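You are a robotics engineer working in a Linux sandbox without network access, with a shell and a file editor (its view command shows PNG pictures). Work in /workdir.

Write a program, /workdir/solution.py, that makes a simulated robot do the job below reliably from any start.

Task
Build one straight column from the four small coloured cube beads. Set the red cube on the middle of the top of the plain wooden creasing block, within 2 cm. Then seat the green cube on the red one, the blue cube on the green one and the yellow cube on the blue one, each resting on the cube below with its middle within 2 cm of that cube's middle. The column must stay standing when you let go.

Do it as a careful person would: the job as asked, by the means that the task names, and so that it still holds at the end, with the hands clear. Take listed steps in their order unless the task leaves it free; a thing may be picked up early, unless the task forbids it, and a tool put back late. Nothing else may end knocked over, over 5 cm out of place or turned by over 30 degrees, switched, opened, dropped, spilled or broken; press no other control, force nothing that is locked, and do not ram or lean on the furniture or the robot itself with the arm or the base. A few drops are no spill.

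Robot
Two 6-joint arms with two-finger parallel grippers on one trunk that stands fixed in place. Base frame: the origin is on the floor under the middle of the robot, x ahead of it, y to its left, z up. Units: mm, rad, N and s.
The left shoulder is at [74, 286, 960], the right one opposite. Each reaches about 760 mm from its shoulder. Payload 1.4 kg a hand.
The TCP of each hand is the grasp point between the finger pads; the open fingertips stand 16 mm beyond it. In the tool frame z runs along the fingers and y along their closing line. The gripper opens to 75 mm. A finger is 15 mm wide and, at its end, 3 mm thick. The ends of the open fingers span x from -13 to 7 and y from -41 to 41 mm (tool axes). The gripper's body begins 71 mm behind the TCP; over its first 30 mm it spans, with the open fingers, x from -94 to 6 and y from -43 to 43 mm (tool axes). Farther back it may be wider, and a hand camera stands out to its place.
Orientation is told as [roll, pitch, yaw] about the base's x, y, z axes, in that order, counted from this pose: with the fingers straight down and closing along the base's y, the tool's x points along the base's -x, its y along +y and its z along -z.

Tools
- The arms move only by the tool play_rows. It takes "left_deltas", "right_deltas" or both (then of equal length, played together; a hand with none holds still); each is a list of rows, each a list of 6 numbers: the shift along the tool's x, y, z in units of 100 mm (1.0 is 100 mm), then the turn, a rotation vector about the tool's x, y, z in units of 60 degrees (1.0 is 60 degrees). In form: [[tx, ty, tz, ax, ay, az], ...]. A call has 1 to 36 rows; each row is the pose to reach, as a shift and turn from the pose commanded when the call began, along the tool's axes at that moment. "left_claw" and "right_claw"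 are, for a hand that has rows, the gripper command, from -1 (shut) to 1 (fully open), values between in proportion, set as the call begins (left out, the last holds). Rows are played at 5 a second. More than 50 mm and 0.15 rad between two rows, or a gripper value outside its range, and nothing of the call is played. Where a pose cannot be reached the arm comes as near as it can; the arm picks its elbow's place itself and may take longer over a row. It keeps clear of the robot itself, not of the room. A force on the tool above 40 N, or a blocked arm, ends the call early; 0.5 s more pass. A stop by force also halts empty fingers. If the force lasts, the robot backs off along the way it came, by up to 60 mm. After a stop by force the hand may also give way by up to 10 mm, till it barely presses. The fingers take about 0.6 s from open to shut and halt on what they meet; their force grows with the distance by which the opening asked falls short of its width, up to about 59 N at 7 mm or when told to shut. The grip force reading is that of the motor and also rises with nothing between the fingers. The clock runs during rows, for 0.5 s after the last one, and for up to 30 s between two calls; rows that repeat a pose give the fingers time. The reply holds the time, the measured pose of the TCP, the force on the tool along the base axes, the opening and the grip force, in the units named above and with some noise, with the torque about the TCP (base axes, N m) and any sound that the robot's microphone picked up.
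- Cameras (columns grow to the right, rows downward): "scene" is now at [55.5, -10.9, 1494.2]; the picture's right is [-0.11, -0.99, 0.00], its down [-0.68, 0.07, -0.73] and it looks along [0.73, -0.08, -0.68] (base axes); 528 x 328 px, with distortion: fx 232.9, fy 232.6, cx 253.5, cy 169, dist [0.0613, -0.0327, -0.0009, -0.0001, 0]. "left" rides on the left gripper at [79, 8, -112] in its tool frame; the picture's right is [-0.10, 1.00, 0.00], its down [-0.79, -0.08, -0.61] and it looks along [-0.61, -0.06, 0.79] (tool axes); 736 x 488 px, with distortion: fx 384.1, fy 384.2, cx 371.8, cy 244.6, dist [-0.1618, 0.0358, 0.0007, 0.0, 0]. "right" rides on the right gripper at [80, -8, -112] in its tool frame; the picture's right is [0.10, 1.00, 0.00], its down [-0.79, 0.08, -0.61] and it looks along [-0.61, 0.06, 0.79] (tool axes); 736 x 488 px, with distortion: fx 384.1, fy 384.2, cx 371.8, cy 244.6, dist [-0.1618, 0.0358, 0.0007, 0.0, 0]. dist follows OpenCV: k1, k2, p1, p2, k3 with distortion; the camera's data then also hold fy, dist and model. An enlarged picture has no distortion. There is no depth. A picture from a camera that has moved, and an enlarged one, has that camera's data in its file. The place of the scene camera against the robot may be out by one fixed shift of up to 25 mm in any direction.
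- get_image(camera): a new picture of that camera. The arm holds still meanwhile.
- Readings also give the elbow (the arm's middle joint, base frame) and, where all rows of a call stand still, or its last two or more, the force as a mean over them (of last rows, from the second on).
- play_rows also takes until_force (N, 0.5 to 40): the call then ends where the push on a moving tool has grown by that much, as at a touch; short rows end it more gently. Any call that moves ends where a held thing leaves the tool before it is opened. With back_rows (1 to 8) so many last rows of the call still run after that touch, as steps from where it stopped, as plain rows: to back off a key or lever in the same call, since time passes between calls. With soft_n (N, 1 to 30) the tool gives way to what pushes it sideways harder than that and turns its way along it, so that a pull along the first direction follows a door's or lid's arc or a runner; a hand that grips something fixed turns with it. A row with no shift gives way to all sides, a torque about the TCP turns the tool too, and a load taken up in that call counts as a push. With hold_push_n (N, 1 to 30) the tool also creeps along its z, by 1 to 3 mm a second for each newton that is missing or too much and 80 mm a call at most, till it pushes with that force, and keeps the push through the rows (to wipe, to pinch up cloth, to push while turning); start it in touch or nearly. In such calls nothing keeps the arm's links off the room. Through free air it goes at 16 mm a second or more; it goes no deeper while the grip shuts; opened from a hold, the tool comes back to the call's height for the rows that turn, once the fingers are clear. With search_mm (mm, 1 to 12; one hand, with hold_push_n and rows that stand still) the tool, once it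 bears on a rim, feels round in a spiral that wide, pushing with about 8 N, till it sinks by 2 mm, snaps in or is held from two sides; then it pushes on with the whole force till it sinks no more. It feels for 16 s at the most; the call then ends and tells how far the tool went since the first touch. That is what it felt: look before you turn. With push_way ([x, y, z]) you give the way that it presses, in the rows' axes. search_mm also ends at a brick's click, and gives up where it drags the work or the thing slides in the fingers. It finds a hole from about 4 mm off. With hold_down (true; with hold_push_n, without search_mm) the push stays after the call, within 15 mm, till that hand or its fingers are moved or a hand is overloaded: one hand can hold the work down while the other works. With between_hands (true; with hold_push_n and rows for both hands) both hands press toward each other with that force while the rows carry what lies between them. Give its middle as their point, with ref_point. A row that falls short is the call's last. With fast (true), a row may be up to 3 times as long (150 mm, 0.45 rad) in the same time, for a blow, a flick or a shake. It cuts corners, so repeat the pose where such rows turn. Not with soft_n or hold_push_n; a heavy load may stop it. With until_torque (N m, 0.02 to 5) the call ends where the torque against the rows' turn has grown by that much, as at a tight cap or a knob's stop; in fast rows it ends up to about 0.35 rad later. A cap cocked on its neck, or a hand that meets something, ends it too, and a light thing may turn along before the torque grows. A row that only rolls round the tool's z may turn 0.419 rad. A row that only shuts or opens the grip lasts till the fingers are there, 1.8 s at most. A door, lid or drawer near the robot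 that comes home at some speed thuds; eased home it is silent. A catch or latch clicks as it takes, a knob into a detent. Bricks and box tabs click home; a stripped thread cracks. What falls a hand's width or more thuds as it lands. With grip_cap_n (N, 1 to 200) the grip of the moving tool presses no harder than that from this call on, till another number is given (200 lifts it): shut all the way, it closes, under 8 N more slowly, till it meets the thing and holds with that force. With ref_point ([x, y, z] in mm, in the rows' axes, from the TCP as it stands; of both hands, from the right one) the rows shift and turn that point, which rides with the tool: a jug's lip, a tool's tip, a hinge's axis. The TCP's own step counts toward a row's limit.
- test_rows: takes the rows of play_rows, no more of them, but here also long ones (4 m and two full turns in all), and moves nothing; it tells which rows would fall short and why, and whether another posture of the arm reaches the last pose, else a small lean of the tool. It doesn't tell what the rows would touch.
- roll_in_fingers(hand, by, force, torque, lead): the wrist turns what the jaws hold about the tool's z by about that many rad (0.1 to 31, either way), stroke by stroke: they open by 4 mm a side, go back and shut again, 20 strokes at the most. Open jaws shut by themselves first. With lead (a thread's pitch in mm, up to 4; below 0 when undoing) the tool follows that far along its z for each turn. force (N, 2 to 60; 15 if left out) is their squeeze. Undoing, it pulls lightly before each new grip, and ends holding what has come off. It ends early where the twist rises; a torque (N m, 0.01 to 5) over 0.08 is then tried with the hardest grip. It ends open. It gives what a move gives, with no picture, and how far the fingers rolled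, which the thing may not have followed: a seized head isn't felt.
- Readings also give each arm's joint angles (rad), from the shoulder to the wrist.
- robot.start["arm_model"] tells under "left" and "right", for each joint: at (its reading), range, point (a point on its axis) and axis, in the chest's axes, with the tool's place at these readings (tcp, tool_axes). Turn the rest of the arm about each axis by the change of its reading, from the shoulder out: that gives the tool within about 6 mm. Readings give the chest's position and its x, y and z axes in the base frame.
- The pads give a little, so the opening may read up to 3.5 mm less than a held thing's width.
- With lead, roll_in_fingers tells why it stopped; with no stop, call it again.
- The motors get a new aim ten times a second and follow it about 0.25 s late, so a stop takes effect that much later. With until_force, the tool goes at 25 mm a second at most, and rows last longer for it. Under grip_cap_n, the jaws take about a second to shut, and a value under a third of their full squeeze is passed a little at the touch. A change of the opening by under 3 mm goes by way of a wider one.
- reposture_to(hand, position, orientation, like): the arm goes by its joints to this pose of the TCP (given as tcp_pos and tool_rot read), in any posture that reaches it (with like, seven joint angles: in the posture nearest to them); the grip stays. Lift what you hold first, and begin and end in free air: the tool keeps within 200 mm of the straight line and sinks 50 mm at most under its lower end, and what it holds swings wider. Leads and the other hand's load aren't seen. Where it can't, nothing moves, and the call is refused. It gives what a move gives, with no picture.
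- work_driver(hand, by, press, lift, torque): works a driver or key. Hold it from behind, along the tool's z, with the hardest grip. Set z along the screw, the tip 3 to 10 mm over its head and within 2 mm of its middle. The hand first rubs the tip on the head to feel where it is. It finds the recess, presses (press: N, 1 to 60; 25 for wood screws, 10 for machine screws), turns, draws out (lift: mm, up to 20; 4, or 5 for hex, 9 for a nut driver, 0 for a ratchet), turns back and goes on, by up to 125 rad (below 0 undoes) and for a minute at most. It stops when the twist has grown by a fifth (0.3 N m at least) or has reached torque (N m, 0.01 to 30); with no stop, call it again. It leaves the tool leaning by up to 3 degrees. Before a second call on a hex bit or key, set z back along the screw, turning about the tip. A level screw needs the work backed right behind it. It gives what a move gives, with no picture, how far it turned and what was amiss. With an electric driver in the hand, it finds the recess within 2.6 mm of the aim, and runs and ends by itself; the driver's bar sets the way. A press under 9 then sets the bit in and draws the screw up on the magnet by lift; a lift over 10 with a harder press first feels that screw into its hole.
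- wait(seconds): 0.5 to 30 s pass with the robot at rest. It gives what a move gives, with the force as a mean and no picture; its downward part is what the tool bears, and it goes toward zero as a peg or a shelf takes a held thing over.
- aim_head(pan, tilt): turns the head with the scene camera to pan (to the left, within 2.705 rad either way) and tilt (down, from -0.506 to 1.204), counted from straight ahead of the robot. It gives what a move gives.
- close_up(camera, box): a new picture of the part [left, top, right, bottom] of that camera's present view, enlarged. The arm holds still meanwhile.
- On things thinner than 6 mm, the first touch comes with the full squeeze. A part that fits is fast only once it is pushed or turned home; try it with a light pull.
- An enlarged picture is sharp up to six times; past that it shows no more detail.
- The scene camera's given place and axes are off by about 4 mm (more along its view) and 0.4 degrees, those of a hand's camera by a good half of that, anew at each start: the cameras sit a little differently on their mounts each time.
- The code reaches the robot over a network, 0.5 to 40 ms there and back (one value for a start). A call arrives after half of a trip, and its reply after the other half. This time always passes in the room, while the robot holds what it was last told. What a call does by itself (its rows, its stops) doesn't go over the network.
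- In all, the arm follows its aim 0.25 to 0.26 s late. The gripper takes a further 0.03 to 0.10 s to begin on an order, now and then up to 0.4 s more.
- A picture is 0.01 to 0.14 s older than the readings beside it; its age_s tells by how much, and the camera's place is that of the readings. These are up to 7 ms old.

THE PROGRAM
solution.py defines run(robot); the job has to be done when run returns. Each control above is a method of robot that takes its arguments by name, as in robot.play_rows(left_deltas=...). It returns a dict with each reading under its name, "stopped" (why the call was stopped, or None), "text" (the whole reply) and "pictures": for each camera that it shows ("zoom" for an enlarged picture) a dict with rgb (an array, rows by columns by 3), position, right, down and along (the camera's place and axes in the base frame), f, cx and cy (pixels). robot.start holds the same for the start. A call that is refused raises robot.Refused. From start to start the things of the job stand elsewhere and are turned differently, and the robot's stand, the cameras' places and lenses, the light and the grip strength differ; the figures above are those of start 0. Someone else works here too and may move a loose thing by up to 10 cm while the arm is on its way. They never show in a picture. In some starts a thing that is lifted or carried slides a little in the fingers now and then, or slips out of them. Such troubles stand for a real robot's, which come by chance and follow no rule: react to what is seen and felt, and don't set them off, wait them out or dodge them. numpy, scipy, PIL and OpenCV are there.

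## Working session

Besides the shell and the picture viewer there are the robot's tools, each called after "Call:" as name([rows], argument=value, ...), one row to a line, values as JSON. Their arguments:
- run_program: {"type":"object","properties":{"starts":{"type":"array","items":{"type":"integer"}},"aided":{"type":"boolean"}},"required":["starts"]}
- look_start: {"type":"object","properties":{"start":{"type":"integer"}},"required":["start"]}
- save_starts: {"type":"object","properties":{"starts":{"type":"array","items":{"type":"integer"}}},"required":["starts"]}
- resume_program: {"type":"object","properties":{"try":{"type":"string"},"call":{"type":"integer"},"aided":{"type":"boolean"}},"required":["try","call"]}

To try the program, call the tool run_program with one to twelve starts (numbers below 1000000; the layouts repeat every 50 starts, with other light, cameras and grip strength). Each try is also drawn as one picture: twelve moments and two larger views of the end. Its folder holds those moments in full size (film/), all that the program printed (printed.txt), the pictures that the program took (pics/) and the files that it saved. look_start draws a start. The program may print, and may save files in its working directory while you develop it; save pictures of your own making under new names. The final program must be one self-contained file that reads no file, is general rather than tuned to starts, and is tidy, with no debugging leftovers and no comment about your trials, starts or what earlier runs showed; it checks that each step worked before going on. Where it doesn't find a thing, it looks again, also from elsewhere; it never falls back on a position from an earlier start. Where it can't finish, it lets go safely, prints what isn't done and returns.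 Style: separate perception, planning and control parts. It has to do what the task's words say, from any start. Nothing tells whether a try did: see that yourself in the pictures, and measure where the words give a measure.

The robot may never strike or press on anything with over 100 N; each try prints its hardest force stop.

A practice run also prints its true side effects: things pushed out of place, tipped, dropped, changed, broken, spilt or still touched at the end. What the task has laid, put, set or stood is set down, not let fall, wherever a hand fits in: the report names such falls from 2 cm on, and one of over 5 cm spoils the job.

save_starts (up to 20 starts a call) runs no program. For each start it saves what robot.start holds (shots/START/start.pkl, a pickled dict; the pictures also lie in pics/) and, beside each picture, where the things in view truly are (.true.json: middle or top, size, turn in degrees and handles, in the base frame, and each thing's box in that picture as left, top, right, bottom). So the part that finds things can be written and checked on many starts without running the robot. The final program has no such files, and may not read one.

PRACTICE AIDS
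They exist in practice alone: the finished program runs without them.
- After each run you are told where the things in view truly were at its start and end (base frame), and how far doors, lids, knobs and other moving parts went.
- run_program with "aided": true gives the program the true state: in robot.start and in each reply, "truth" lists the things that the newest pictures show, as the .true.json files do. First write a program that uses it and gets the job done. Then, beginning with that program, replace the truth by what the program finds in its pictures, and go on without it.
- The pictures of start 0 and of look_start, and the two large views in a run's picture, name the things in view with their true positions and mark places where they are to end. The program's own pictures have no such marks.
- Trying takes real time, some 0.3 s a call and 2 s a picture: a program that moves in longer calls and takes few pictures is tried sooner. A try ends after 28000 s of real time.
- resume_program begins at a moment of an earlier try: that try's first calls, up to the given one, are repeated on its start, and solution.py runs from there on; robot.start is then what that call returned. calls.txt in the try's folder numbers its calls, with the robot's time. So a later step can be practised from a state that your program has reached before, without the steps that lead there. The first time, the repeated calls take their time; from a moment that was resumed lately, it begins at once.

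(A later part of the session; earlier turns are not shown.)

View /workdir/dev/v.png

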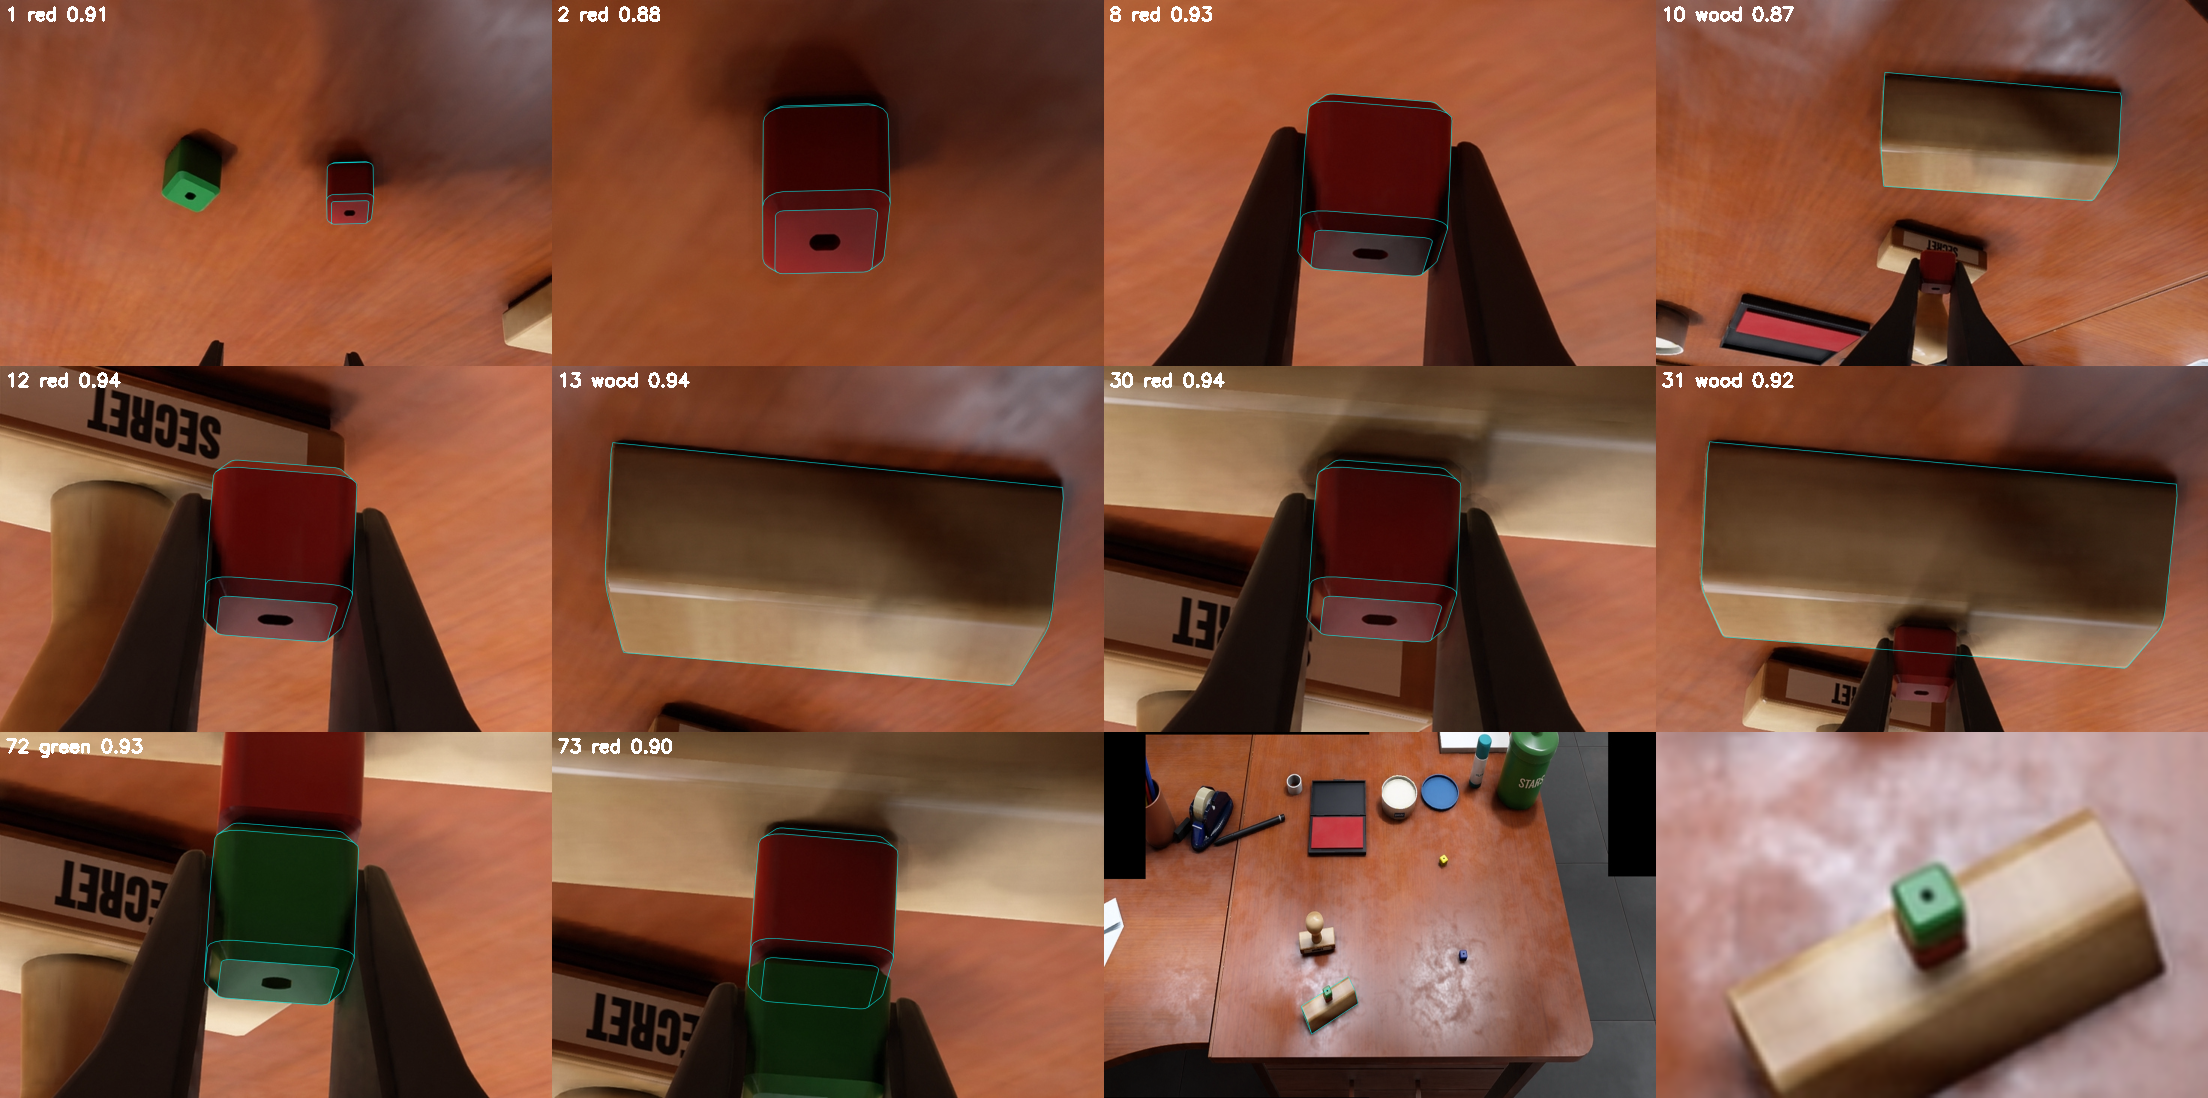

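```bash
cd /workdir && grep -n "" runs/009_start39/printed.txt | sed -n '36,82p' | cut -c1-170
```

```text
36:    fit#11 wood k-1 sup 0.92 at [325.2  69.4 779.4] d [ 0.9  0.1 -0.1] tilt [-3.3 -2.7] drot [0.1 2.2 2.1] f1005
37:  right n4 at [323.7  66.7 815.1] moved [-7.9 16.6 -1.5] lag [ 0.9 -0.4 -3.5] lean 39 gap 11.6 load [ 1. -1.  1. -1.  1.  0.]
38:    fit#12 red k0 sup 0.94 at [324.5  67.1 819.3] d [ 0.2  0.2 -0.1] tilt [-3.2 -2.7] drot [-0.1  0.   0.1] f2254
39:    fit#13 wood k-1 sup 0.94 at [324.3  69.6 781.8] d [-0.9  0.2  2.4] tilt [-3.8 -3. ] drot [ 0.3 -0.4 -0.2] f1000
40:  > error [ 1.8 -1.9 31.4] rot [ 0.1  0.7 -0. ]
41:  right n4 at [322.4  68.1 796.7] moved [ -1.    1.7 -18.2] lag [2.5 1.9 4.8] lean 40 gap 11.6 load [ 1.  1.  1. -1.  1.  1.]
42:    fit#14 red k0 sup 0.44 at [325.4  70.6 800.2] d [ 2.7  1.7 -0.6] tilt [-1.1 -1.8] drot [-1.5  2.6  0.2] f2254
43:    fit#15 red k0 sup 0.70 at [328.2  72.4 799.1] d [ 5.6  3.6 -1.7] tilt [-4.8 -3.9] drot [-14.4  23.3   0.7] f2254
44:    fit#16 wood k-1 sup 0.92 at [322.   68.8 780.9] d [-2.3 -0.8 -0.9] tilt [-4.5 -3.2] drot [ 0.2 -0.7 -0.4] f993
45:  > error [ 8.9 -0.  11.5] rot [ 0.5 -0.7  0.7]
46:  right n3 at [314.3  61.1 792.5] moved [-7.4 -7.1 -4. ] lag [ 0.2 -3.4 -7.3] lean 40 gap 11.6 load [ 1. -1.  1. -1.  1.  1.]
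47:    fit#17 red k0 sup 0.95 at [315.   61.9 796.6] d [-5.4 -3.5  1.8] tilt [-3.9 -2.5] drot [-0.6  1.  -0.4] f2257
48:    fit#18 wood k-1 sup 0.92 at [321.8  69.3 782.7] d [-0.2  0.5  1.8] tilt [-4.6 -3.2] drot [ 0.  -0.1 -0.1] f1057
49:  > error [-8.3 -2.7  8.8] rot [-0.2  0.9  0.3]
50:  right n3 at [322.2  69.1 797.5] moved [8.3 8.  5.3] lag [-0.7  0.3  2.5] lean 40 gap 11.6 load [-1.   1.  -1.   1.  -0.8 -1. ]
51:    fit#19 red k0 sup 0.64 at [321.8  69.  802. ] d [-1.1 -0.7  0.4] tilt [-3.  -2.4] drot [-0.9  1.3  0.2] f2254
52:    fit#20 red k0 sup 0.70 at [328.4  73.1 800. ] d [ 5.5  3.5 -1.7] tilt [-5.3 -3.8] drot [-14.3  23.5   0.3] f2254
53:    fit#21 wood k-1 sup 0.93 at [323.9  67.6 781. ] d [ 2.1 -1.7 -1.7] tilt [-4.5 -3.2] drot [ 0.   0.1 -0.2] f971
54:  > error [ 8.5  2.6 12.3] rot [ 0.1 -1.   0.3]
55:  right n3 at [314.2  63.1 794.1] moved [-7.6 -5.9 -3.2] lag [ 0.5 -1.6 -5.8] lean 40 gap 11.6 load [ 1.  -1.   1.  -1.   0.6  1. ]
56:    fit#22 red k0 sup 0.93 at [314.7  63.8 797.8] d [-5.5 -3.5  1.7] tilt [-4.2 -2.7] drot [-0.5  0.9 -0.1] f2257
57:    fit#23 wood k-1 sup 0.91 at [321.7  69.7 782.5] d [-2.2  2.   1.5] tilt [-4.5 -3.2] drot [-0.   0.   0.2] f1056
58:  > error [-7.5 -1.3 10.1] rot [-0.2  0.5  0.3]
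59:  right n3 at [321.4  69.4 798.3] moved [7.8 6.4 4.9] lag [-1.2  2.1  3.3] lean 40 gap 11.6 load [-1.  1. -1.  1. -1. -1.]
60:    fit#24 red k0 sup 0.94 at [322.   70.1 802.3] d [-0.1 -0.1 -0. ] tilt [-4.4 -3.3] drot [-0.1  0.2  0.1] f2254
61:    fit#25 wood k-1 sup 0.93 at [323.9  67.6 781. ] d [ 2.2 -2.1 -1.5] tilt [-4.5 -3.2] drot [ 0.   0.  -0.3] f970
62:  > error [ 1.7  3.3 15.2] rot [0.1 0.  0.5]
63:  right n3 at [322.3  64.9 788.4] moved [ 1.3 -4.5 -9.6] lag [-0.3  4.   5.4] lean 40 gap 11.6 load [-1.  1.  1. -1.  1.  1.]
64:    fit#26 red k0 sup 0.93 at [322.8  65.9 792.2] d [0. 0. 0.] tilt [-4.2 -2.7] drot [ 0.1 -0.1  0. ] f2254
65:    fit#27 wood k-1 sup 0.92 at [322.9  67.1 780.8] d [-1.  -0.5 -0.2] tilt [-4.4 -3.2] drot [-0.   0.1 -0. ] f989
66:  > error [ 0.4 -0.8  5.5] rot [-0.2  0.4 -0.2]
67:  right n3 at [320.5  66.  784.5] moved [-1.2  0.8 -3.4] lag [0.4 3.  5.1] lean 40 gap 11.6 load [ 1.   1.   1.  -1.   1.   0.9]
68:    fit#28 red k0 sup 0.93 at [321.1  66.5 788.8] d [-0.1 -0.1  0. ] tilt [-4.  -2.5] drot [-0.1  0.  -0.1] f2254
69:    fit#29 wood k-1 sup 0.91 at [321.3  68.  781. ] d [-1.5  0.9  0.2] tilt [-4.5 -3.2] drot [ 0.  -0.1  0.2] f988
70:  > error [-0.2 -1.1  1.8] rot [-0.3  0.8 -0.3]
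71:  right n3 at [320.2  66.3 783.5] moved [ 0.   0.5 -0.9] lag [0.5 2.1 5.7] lean 40 gap 11.6 load [ 0.8  1.   0.3 -1.   0.8  0.6]
72:    fit#30 red k0 sup 0.94 at [320.6  66.8 787.9] d [-0. -0.  0.] tilt [-4.1 -2.5] drot [-0.1 -0.  -0. ] f2254
73:    fit#31 wood k-1 sup 0.92 at [320.6  68.3 781.2] d [-0.7  0.3  0.2] tilt [-4.5 -3.3] drot [ 0.  -0.   0.1] f979
74:  > error [-0.1 -1.2  0.7] rot [-0.4  0.8 -0.6]
75:  right n3 at [321.8  68.1 783.4] moved [ 2.1  1.9 -0. ] lag [2.5 2.8 6.6] lean 40 gap 11.6 load [ 1.   1.  -0.2 -1.   0.6  1. ]
76:    fit#32 red k0 sup 0.93 at [322.   68.6 787.6] d [ 0.  0. -0.] tilt [-4.4 -3. ] drot [0.1 0.  0.1] f2254
77:    fit#33 wood k-1 sup 0.92 at [320.7  68.2 780.8] d [ 0.1 -0.1 -0.4] tilt [-4.5 -3.2] drot [-0.1  0.  -0. ] f961
78:  > error [ 2.  -0.4  0.6] rot [-0.1  0.2 -0.5]
79:  right n3 at [319.3  65.6 784.2] moved [-1.8 -2.4  1. ] lag [ 3.2  3.1 -2.9] lean 40 gap 11.6 load [ 1.  -1.   1.   1.   0.6  1. ]
80:    fit#34 red k0 sup 0.94 at [319.8  66.2 788.4] d [-0.1 -0.   0. ] tilt [-4.3 -2.4] drot [-0.1 -0.  -0.1] f2254
81:    fit#35 wood k-1 sup 0.92 at [320.7  68.8 781.8] d [0.1 0.6 1. ] tilt [-4.5 -3.3] drot [ 0.1 -0.   0. ] f984
82:  > error [-1.5 -1.7  0.7] rot [-0.6  0.6 -0.6]
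```

```bash
cd /workdir && wc -l src/*.py dev/*.py && cat src/a_head.py src/b_fit.py
```

```text
  155 src/a_head.py
  173 src/b_fit.py
  234 src/c_find.py
  144 src/d_plan.py
  341 src/e_control.py
   19 dev/an2.py
   12 dev/an2b.py
   24 dev/an2c.py
    8 dev/an3.py
   24 dev/an4.py
   17 dev/an5.py
   24 dev/an6.py
   64 dev/base.py
   79 dev/debug.py
   21 dev/e1.py
   35 dev/e2.py
   32 dev/e3.py
   15 dev/e4.py
   15 dev/e5.py
   38 dev/e6.py
   18 dev/lib.py
   20 dev/show.py
   16 dev/t1.py
   32 dev/t2.py
   14 dev/t3.py
   18 dev/t4.py
   15 dev/t5.py
   40 dev/t6.py
   28 dev/t7.py
    8 dev/t8.py
   13 dev/t9.py
 1696 total
"""Stack the red, green, blue and yellow beads on the middle of the creasing block.

Perception  finds the beads, the block and the obstacles with the scene camera, and
            measures poses close up by fitting solid models to hand camera pictures.
Planning    chooses the hand, its heading and its lean for each carry.
Control     steers by the hand camera, because the arms are soft and their readings coarse.

Lengths are in mm and angles in rad. A pose is a 4 x 4 matrix. A hand is told by its grip
frame: the tool's axes, set midway between the lowest corners of the two fingers.
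"""
from collections import namedtuple

import cv2
import numpy as np
from scipy import ndimage
from scipy.spatial import ConvexHull, cKDTree
from scipy.spatial.transform import Rotation

ORDER = ("red", "green", "blue", "yellow")
SIDES = ("left", "right")
BEAD_SIZE = 12.0
BLOCK_HEIGHT = 24.0
DESK_HEIGHT = 740.0
WORK_AREA = np.array([(x, y, DESK_HEIGHT) for x in (230.0, 830.0) for y in (-450.0, 390.0)])
FULL_GAP = 75.0
WORKING_GAP = 30.0
FINGERTIP = np.array([6.0, 0.0, 16.0])      # the origin of the grip frame, seen from the TCP
FINGERS_DOWN = np.diag([-1.0, 1.0, -1.0])
UP = np.array([0.0, 0.0, 1.0])


# ============================================================================= geometry

def pose(rotation=None, position=(0.0, 0.0, 0.0)):
    matrix = np.eye(4)
    if rotation is not None:
        matrix[:3, :3] = rotation
    matrix[:3, 3] = position
    return matrix


def inverse(frame):
    return pose(frame[:3, :3].T, -frame[:3, :3].T @ frame[:3, 3])


def carry(frame, points):
    return np.asarray(points, float) @ frame[:3, :3].T + frame[:3, 3]


def shifted(frame, shift):
    return pose(frame[:3, :3], frame[:3, 3] + shift)


def stacked(frame, height):
    """The same pose, moved along its own z."""
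    return shifted(frame, height * frame[:3, 2])


def turn(vector):
    return Rotation.from_rotvec(vector).as_matrix()


def turn_vector(rotation):
    return Rotation.from_matrix(rotation).as_rotvec()


def blend(start, end, part):
    swing = turn_vector(end[:3, :3] @ start[:3, :3].T)
    return pose(turn(part * swing) @ start[:3, :3], start[:3, 3] + part * (end[:3, 3] - start[:3, 3]))


def upright(position, heading):
    return pose(turn(UP * heading), position)


def heading_of(frame):
    return np.arctan2(frame[1, 0], frame[0, 0])


def leaning(lean):
    """The axes of a hand that points down and, by that angle, ahead."""
    return turn([0.0, -lean, 0.0]) @ FINGERS_DOWN


def wrapped(angle, period=2 * np.pi):
    return (angle + period / 2) % period - period / 2


def unit(vector):
    return vector / np.linalg.norm(vector, axis=-1, keepdims=True)


class Solid:
    """A body of convex parts, kept as its edges and the normals of the two faces along each."""

    def __init__(self, *parts):
        ends, faces = [], []
        for hull in map(ConvexHull, parts):
            normals = hull.equations[:, :3]
            for index, (corners, neighbours) in enumerate(zip(hull.simplices, hull.neighbors)):
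                for k, other in enumerate(neighbours):
                    if other > index and normals[index] @ normals[other] < 0.9999:
                        ends.append(hull.points[np.delete(corners, k)])
                        faces.append(normals[[index, other]])
        self.parts = [np.array(part, float) for part in parts]
        self.points = np.vstack(self.parts)
        self.ends = np.array(ends)
        self.faces = np.array(faces)
        self.sharp = (self.faces[:, 0] * self.faces[:, 1]).sum(axis=1) < 0.8

    def edges_seen_from(self, eye, outline_only):
        """The ends of the edges that show, and for each a direction out of the body."""
        front = np.einsum("efk,ek->ef", self.faces, eye - self.ends[:, 0]) > 0
        outline = front[:, 0] != front[:, 1]
        seen = outline if outline_only else outline | (front[:, 0] & self.sharp)
        return self.ends[seen], self.faces[seen].sum(axis=1)

    def skin(self, spacing=3.0):
        """Points spread along all edges."""
        counts = np.linalg.norm(self.ends[:, 1] - self.ends[:, 0], axis=1) // spacing + 2
        return np.vstack([np.linspace(a, b, int(n)) for (a, b), n in zip(self.ends, counts)])


def bead_solid(radius=2.0, chamfer=1.2):
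    """A cube with rounded upright edges and a chamfer round its top and its bottom."""
    half = BEAD_SIZE / 2
    points = []
    for quarter, centre in enumerate([(1, 1), (-1, 1), (-1, -1), (1, -1)]):
        for angle in (quarter + np.linspace(0, 1, 5)) * np.pi / 2:
            for arc, height in ((radius, half - chamfer), (radius - chamfer, half)):
                x, y = np.multiply(centre, half - radius) + arc * np.array([np.cos(angle), np.sin(angle)])
                points += [(x, y, height), (x, y, -height)]
    return Solid(points)


def block_solid():
    """A bar along x with one sloping flank; the origin is the middle of its flat top."""
    profile = [(20.8, -24.0), (-10.7, -24.0), (-12.5, -23.3), (-13.2, -21.5), (-13.2, -4.5),
               (-12.85, -2.8), (-11.9, -1.3), (-10.4, -0.35), (-8.7, 0.0), (8.7, 0.0),
               (10.3, -0.3), (11.8, -1.2), (12.8, -2.7), (20.8, -21.5)]
    return Solid([(x, y, z) for x in (-42.5, 42.5) for y, z in profile])


def fingers_solid(gap):
    """The ends of the two fingers, in the grip frame."""
    finger = np.array([(0, 0, 0), (0, 2.6, -0.4), (-11.2, 0, 0), (-11.2, 2.6, -0.4),
                       (0, 0, -40), (0, 9.7, -40), (-52, 0, -40), (-52, 9.7, -40)])
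    return Solid(*[(finger + [0, gap / 2, 0]) * [1, side, 1] for side in (-1, 1)])


BEAD = bead_solid()
BEAD_LIES = [BEAD, Solid(BEAD.points[:, [2, 1, 0]]), Solid(BEAD.points[:, [0, 2, 1]])]
BLOCK = block_solid()




# =========================================================================== perception

def camera_pose(picture):
    axes = np.column_stack([picture["right"], picture["down"], picture["along"]])
    return pose(Rotation.from_matrix(axes).as_matrix(), picture["position"])


def lens_matrix(picture):
    return np.array([[picture["f"], 0.0, picture["cx"]],
                     [0.0, picture.get("fy", picture["f"]), picture["cy"]],
                     [0.0, 0.0, 1.0]])


class View:
    """A picture without distortion, and the pose of the camera that took it."""

    def __init__(self, picture):
        self.camera = camera_pose(picture)
        self.focal = picture["f"]
        self.centre = np.array([picture["cx"], picture["cy"]])
        rgb = picture["rgb"]
        if np.any(picture.get("dist", 0)):
            rgb = cv2.undistort(rgb, lens_matrix(picture), np.asarray(picture["dist"], float))
        self.rgb = rgb.astype(np.float32)
        self.size = np.array(rgb.shape[1::-1])
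        self.scores = {}
        self.tones = 16.0 * np.sqrt(self.rgb)

    @property
    def eye(self):
        return self.camera[:3, 3]

    def project(self, points):
        local = carry(inverse(self.camera), points)
        return self.focal * local[..., :2] / np.maximum(local[..., 2:], 1.0) + self.centre

    def ray(self, pixels):
        flat = (np.asarray(pixels, float) - self.centre) / self.focal
        local = np.concatenate([flat, np.ones_like(flat[..., :1])], axis=-1)
        return unit(local) @ self.camera[:3, :3].T

    def at_height(self, pixels, height):
        ray = self.ray(pixels)
        return self.eye + ray * (height - self.eye[2]) / np.minimum(ray[..., 2:], -1e-3)

    def scale_at(self, point):
        """Pixels for each mm, at that point."""
        return self.focal / max((point - self.eye) @ self.camera[:3, 2], 1.0)

    def holds(self, pixels, margin=0):
        return np.all((pixels >= margin) & (pixels <= self.size - 1 - margin), axis=-1)

    def silhouette(self, solid, frame, grow=0.0):
        """Mask of a solid at a pose, grown by so many mm."""
        mask = np.zeros(self.size[::-1], np.uint8)
        width = int(np.clip(2 * grow * self.scale_at(frame[:3, 3]), 1, 200))
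        for part in solid.parts:
            pixels = np.clip(self.project(carry(frame, part)), -1e4, 1e4).astype(np.float32)
            hull = np.round(cv2.convexHull(pixels)).astype(np.int32)
            cv2.fillConvexPoly(mask, hull, 1)
            cv2.polylines(mask, [hull], True, 1, width)
        return mask > 0

    def score(self, colour):
        """An image that is above zero where the picture has that colour."""
        if not self.scores:
            self.scores = colour_scores(self.rgb)
        return self.scores[colour]


def colour_levels(rgb, blur=0.8):
    """Red over green, green over blue and the brightness of red, all as logarithms."""
    level = np.log(cv2.GaussianBlur(rgb, (0, 0), blur) + 12.0)
    return level[..., 0] - level[..., 1], level[..., 1] - level[..., 2], level[..., 0]


def colour_scores(rgb):
    """Colour classes from ratios between the channels, which shade and exposure leave alone."""
    warm, golden, bright = colour_levels(rgb)
    desk = np.minimum.reduce([warm - 0.15, 1.1 * warm - golden, golden - 0.2 * warm])
    usual = desk > min(0.0, np.percentile(desk[::8, ::8], 95))
    tan = golden - 0.75 * warm
    yellow = golden - 2.0 * np.abs(warm) - 0.33
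    return {"red": np.minimum(0.7 * warm - golden - 0.22, warm - 0.22),
            "green": np.minimum(-warm - 0.08, golden - 0.08),
            "blue": np.minimum(-golden - 0.14, 0.25 - warm),
            "yellow": yellow,
            "wood": np.minimum.reduce([tan - np.median(tan[usual]) - 0.09, warm, golden - 0.12, 0.15 - yellow]),
            "dark": 0.3 * (np.median(bright[usual]) - bright - 0.6),
            "desk": desk}


Fit = namedtuple("Fit", "solid pose support")


def edge_samples(view, solid, frame, outline_only, spacing):
    """Points along the edges that show, their pixels, and the outward normals in the picture."""
    ends, outward = solid.edges_seen_from(carry(inverse(frame), view.eye), outline_only)
    ends = carry(frame, ends)
    span = np.diff(view.project(ends), axis=1)[:, 0]
    length = np.linalg.norm(span, axis=1)
    counts = np.minimum(np.round(length / spacing), 60).astype(int)
    edge = np.repeat(np.arange(len(ends)), counts)
    part = (np.arange(len(edge)) - np.repeat(np.cumsum(counts) - counts, counts) + 0.5) / counts[edge]
    points = ends[edge, 0] + part[:, None] * (ends[edge, 1] - ends[edge, 0])
    pixels = view.project(points)
    normals = span[edge, ::-1] * [1, -1] / length[edge, None]
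    beside = view.project(points + 0.1 * outward[edge] @ frame[:3, :3].T) - pixels
    return points, pixels, normals * np.where((beside * normals).sum(axis=1) < 0, -1, 1)[:, None]


def find_steps(image, pixels, normals, reach, spacing):
    """For each sample, the offset along its normal to the likeliest step in the image, and its strength.

    In a colour score only a fall counts as a step, in a colour picture any change.
    """
    offsets = np.arange(-np.ceil(reach) - 2, np.ceil(reach) + 3)
    beside = np.linspace(-0.4, 0.4, 3) * spacing
    grid = (pixels[:, None, None] + offsets[None, :, None, None] * normals[:, None, None]
            + beside[None, None, :, None] * (normals[:, ::-1] * [1, -1])[:, None, None])
    grid = grid.reshape(len(pixels), -1, 2).astype(np.float32)
    values = cv2.remap(image, grid, None, cv2.INTER_LINEAR, borderMode=cv2.BORDER_REPLICATE)
    profile = values.reshape(len(pixels), len(offsets), len(beside), -1).mean(axis=2)
    slope = ndimage.gaussian_filter1d(profile, 0.9, axis=1, order=1, mode="nearest")
    strength = np.maximum(-slope[..., 0], 0) if image.ndim == 2 else np.linalg.norm(slope, axis=2)
    before, here, after = strength[:, :-2], strength[:, 1:-1], strength[:, 2:]
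    peaks = np.where((here > before) & (here >= after), here, 0)
    best = (peaks * np.exp(-(offsets[1:-1] / reach) ** 2)).argmax(axis=1)
    pick = np.arange(len(pixels)), best
    bend = np.minimum(before[pick] - 2 * here[pick] + after[pick], -1e-9)
    return offsets[best + 1] + np.clip(0.5 * (before[pick] - after[pick]) / bend, -0.5, 0.5), peaks[pick]


def fit_edges(view, solid, frame, prior, spread, reaches, colour=None, hidden=None):
    """Move a pose until the solid's edges lie on steps in the picture.

    With a colour, the outline is fitted to that colour's border, else all edges to the picture.
    prior and spread (shift, then turn, along the base axes) tell what is known beforehand.
    """
    if colour:
        image, faint = np.clip(view.score(colour), -0.15, 0.15), 0.015
    else:
        image, faint = view.tones, 2.0
    spacing = np.clip(0.7 * view.scale_at(frame[:3, 3]), 3.0, 9.0)
    support = 0.0
    for reach in reaches:
        points, pixels, normals = edge_samples(view, solid, frame, bool(colour), spacing)
        keep = view.holds(pixels, 3)
        if hidden is not None:
            keep[keep] = ~hidden[pixels[keep, 1].astype(int), pixels[keep, 0].astype(int)]
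        if keep.sum() < 6:
            return Fit(solid, frame, 0.0)
        points, pixels, normals = points[keep], pixels[keep], normals[keep]
        offsets, strength = find_steps(image, pixels, normals, reach, spacing)
        trust = strength ** 2 / (strength ** 2 + faint ** 2)
        gradient = np.stack([((view.project(points + 0.01 * axis) - pixels) * normals).sum(axis=1)
                             for axis in np.eye(3)], axis=1) / 0.01
        jacobian = np.hstack([gradient, np.cross(points - frame[:3, 3], gradient)])
        drift = np.r_[prior[:3, 3] - frame[:3, 3], turn_vector(prior[:3, :3] @ frame[:3, :3].T)]
        stiffness = np.asarray(spread, float) ** -2
        noise = max(0.3 * reach, 0.8)
        step = np.zeros(6)
        for tolerance in (4 * noise, 2 * noise, noise, noise):
            weight = trust / (1 + ((offsets - jacobian @ step) / tolerance) ** 2) / (2 * noise) ** 2
            step = np.linalg.solve(jacobian.T @ (weight[:, None] * jacobian) + np.diag(stiffness),
                                   jacobian.T @ (weight * offsets) + stiffness * drift)
        frame = pose(turn(step[3:]) @ frame[:3, :3], frame[:3, 3] + step[:3])
        support = float(np.mean(trust * np.exp(-0.5 * ((offsets - jacobian @ step) / (1.5 * noise)) ** 2)))
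    return Fit(solid, frame, support)
```

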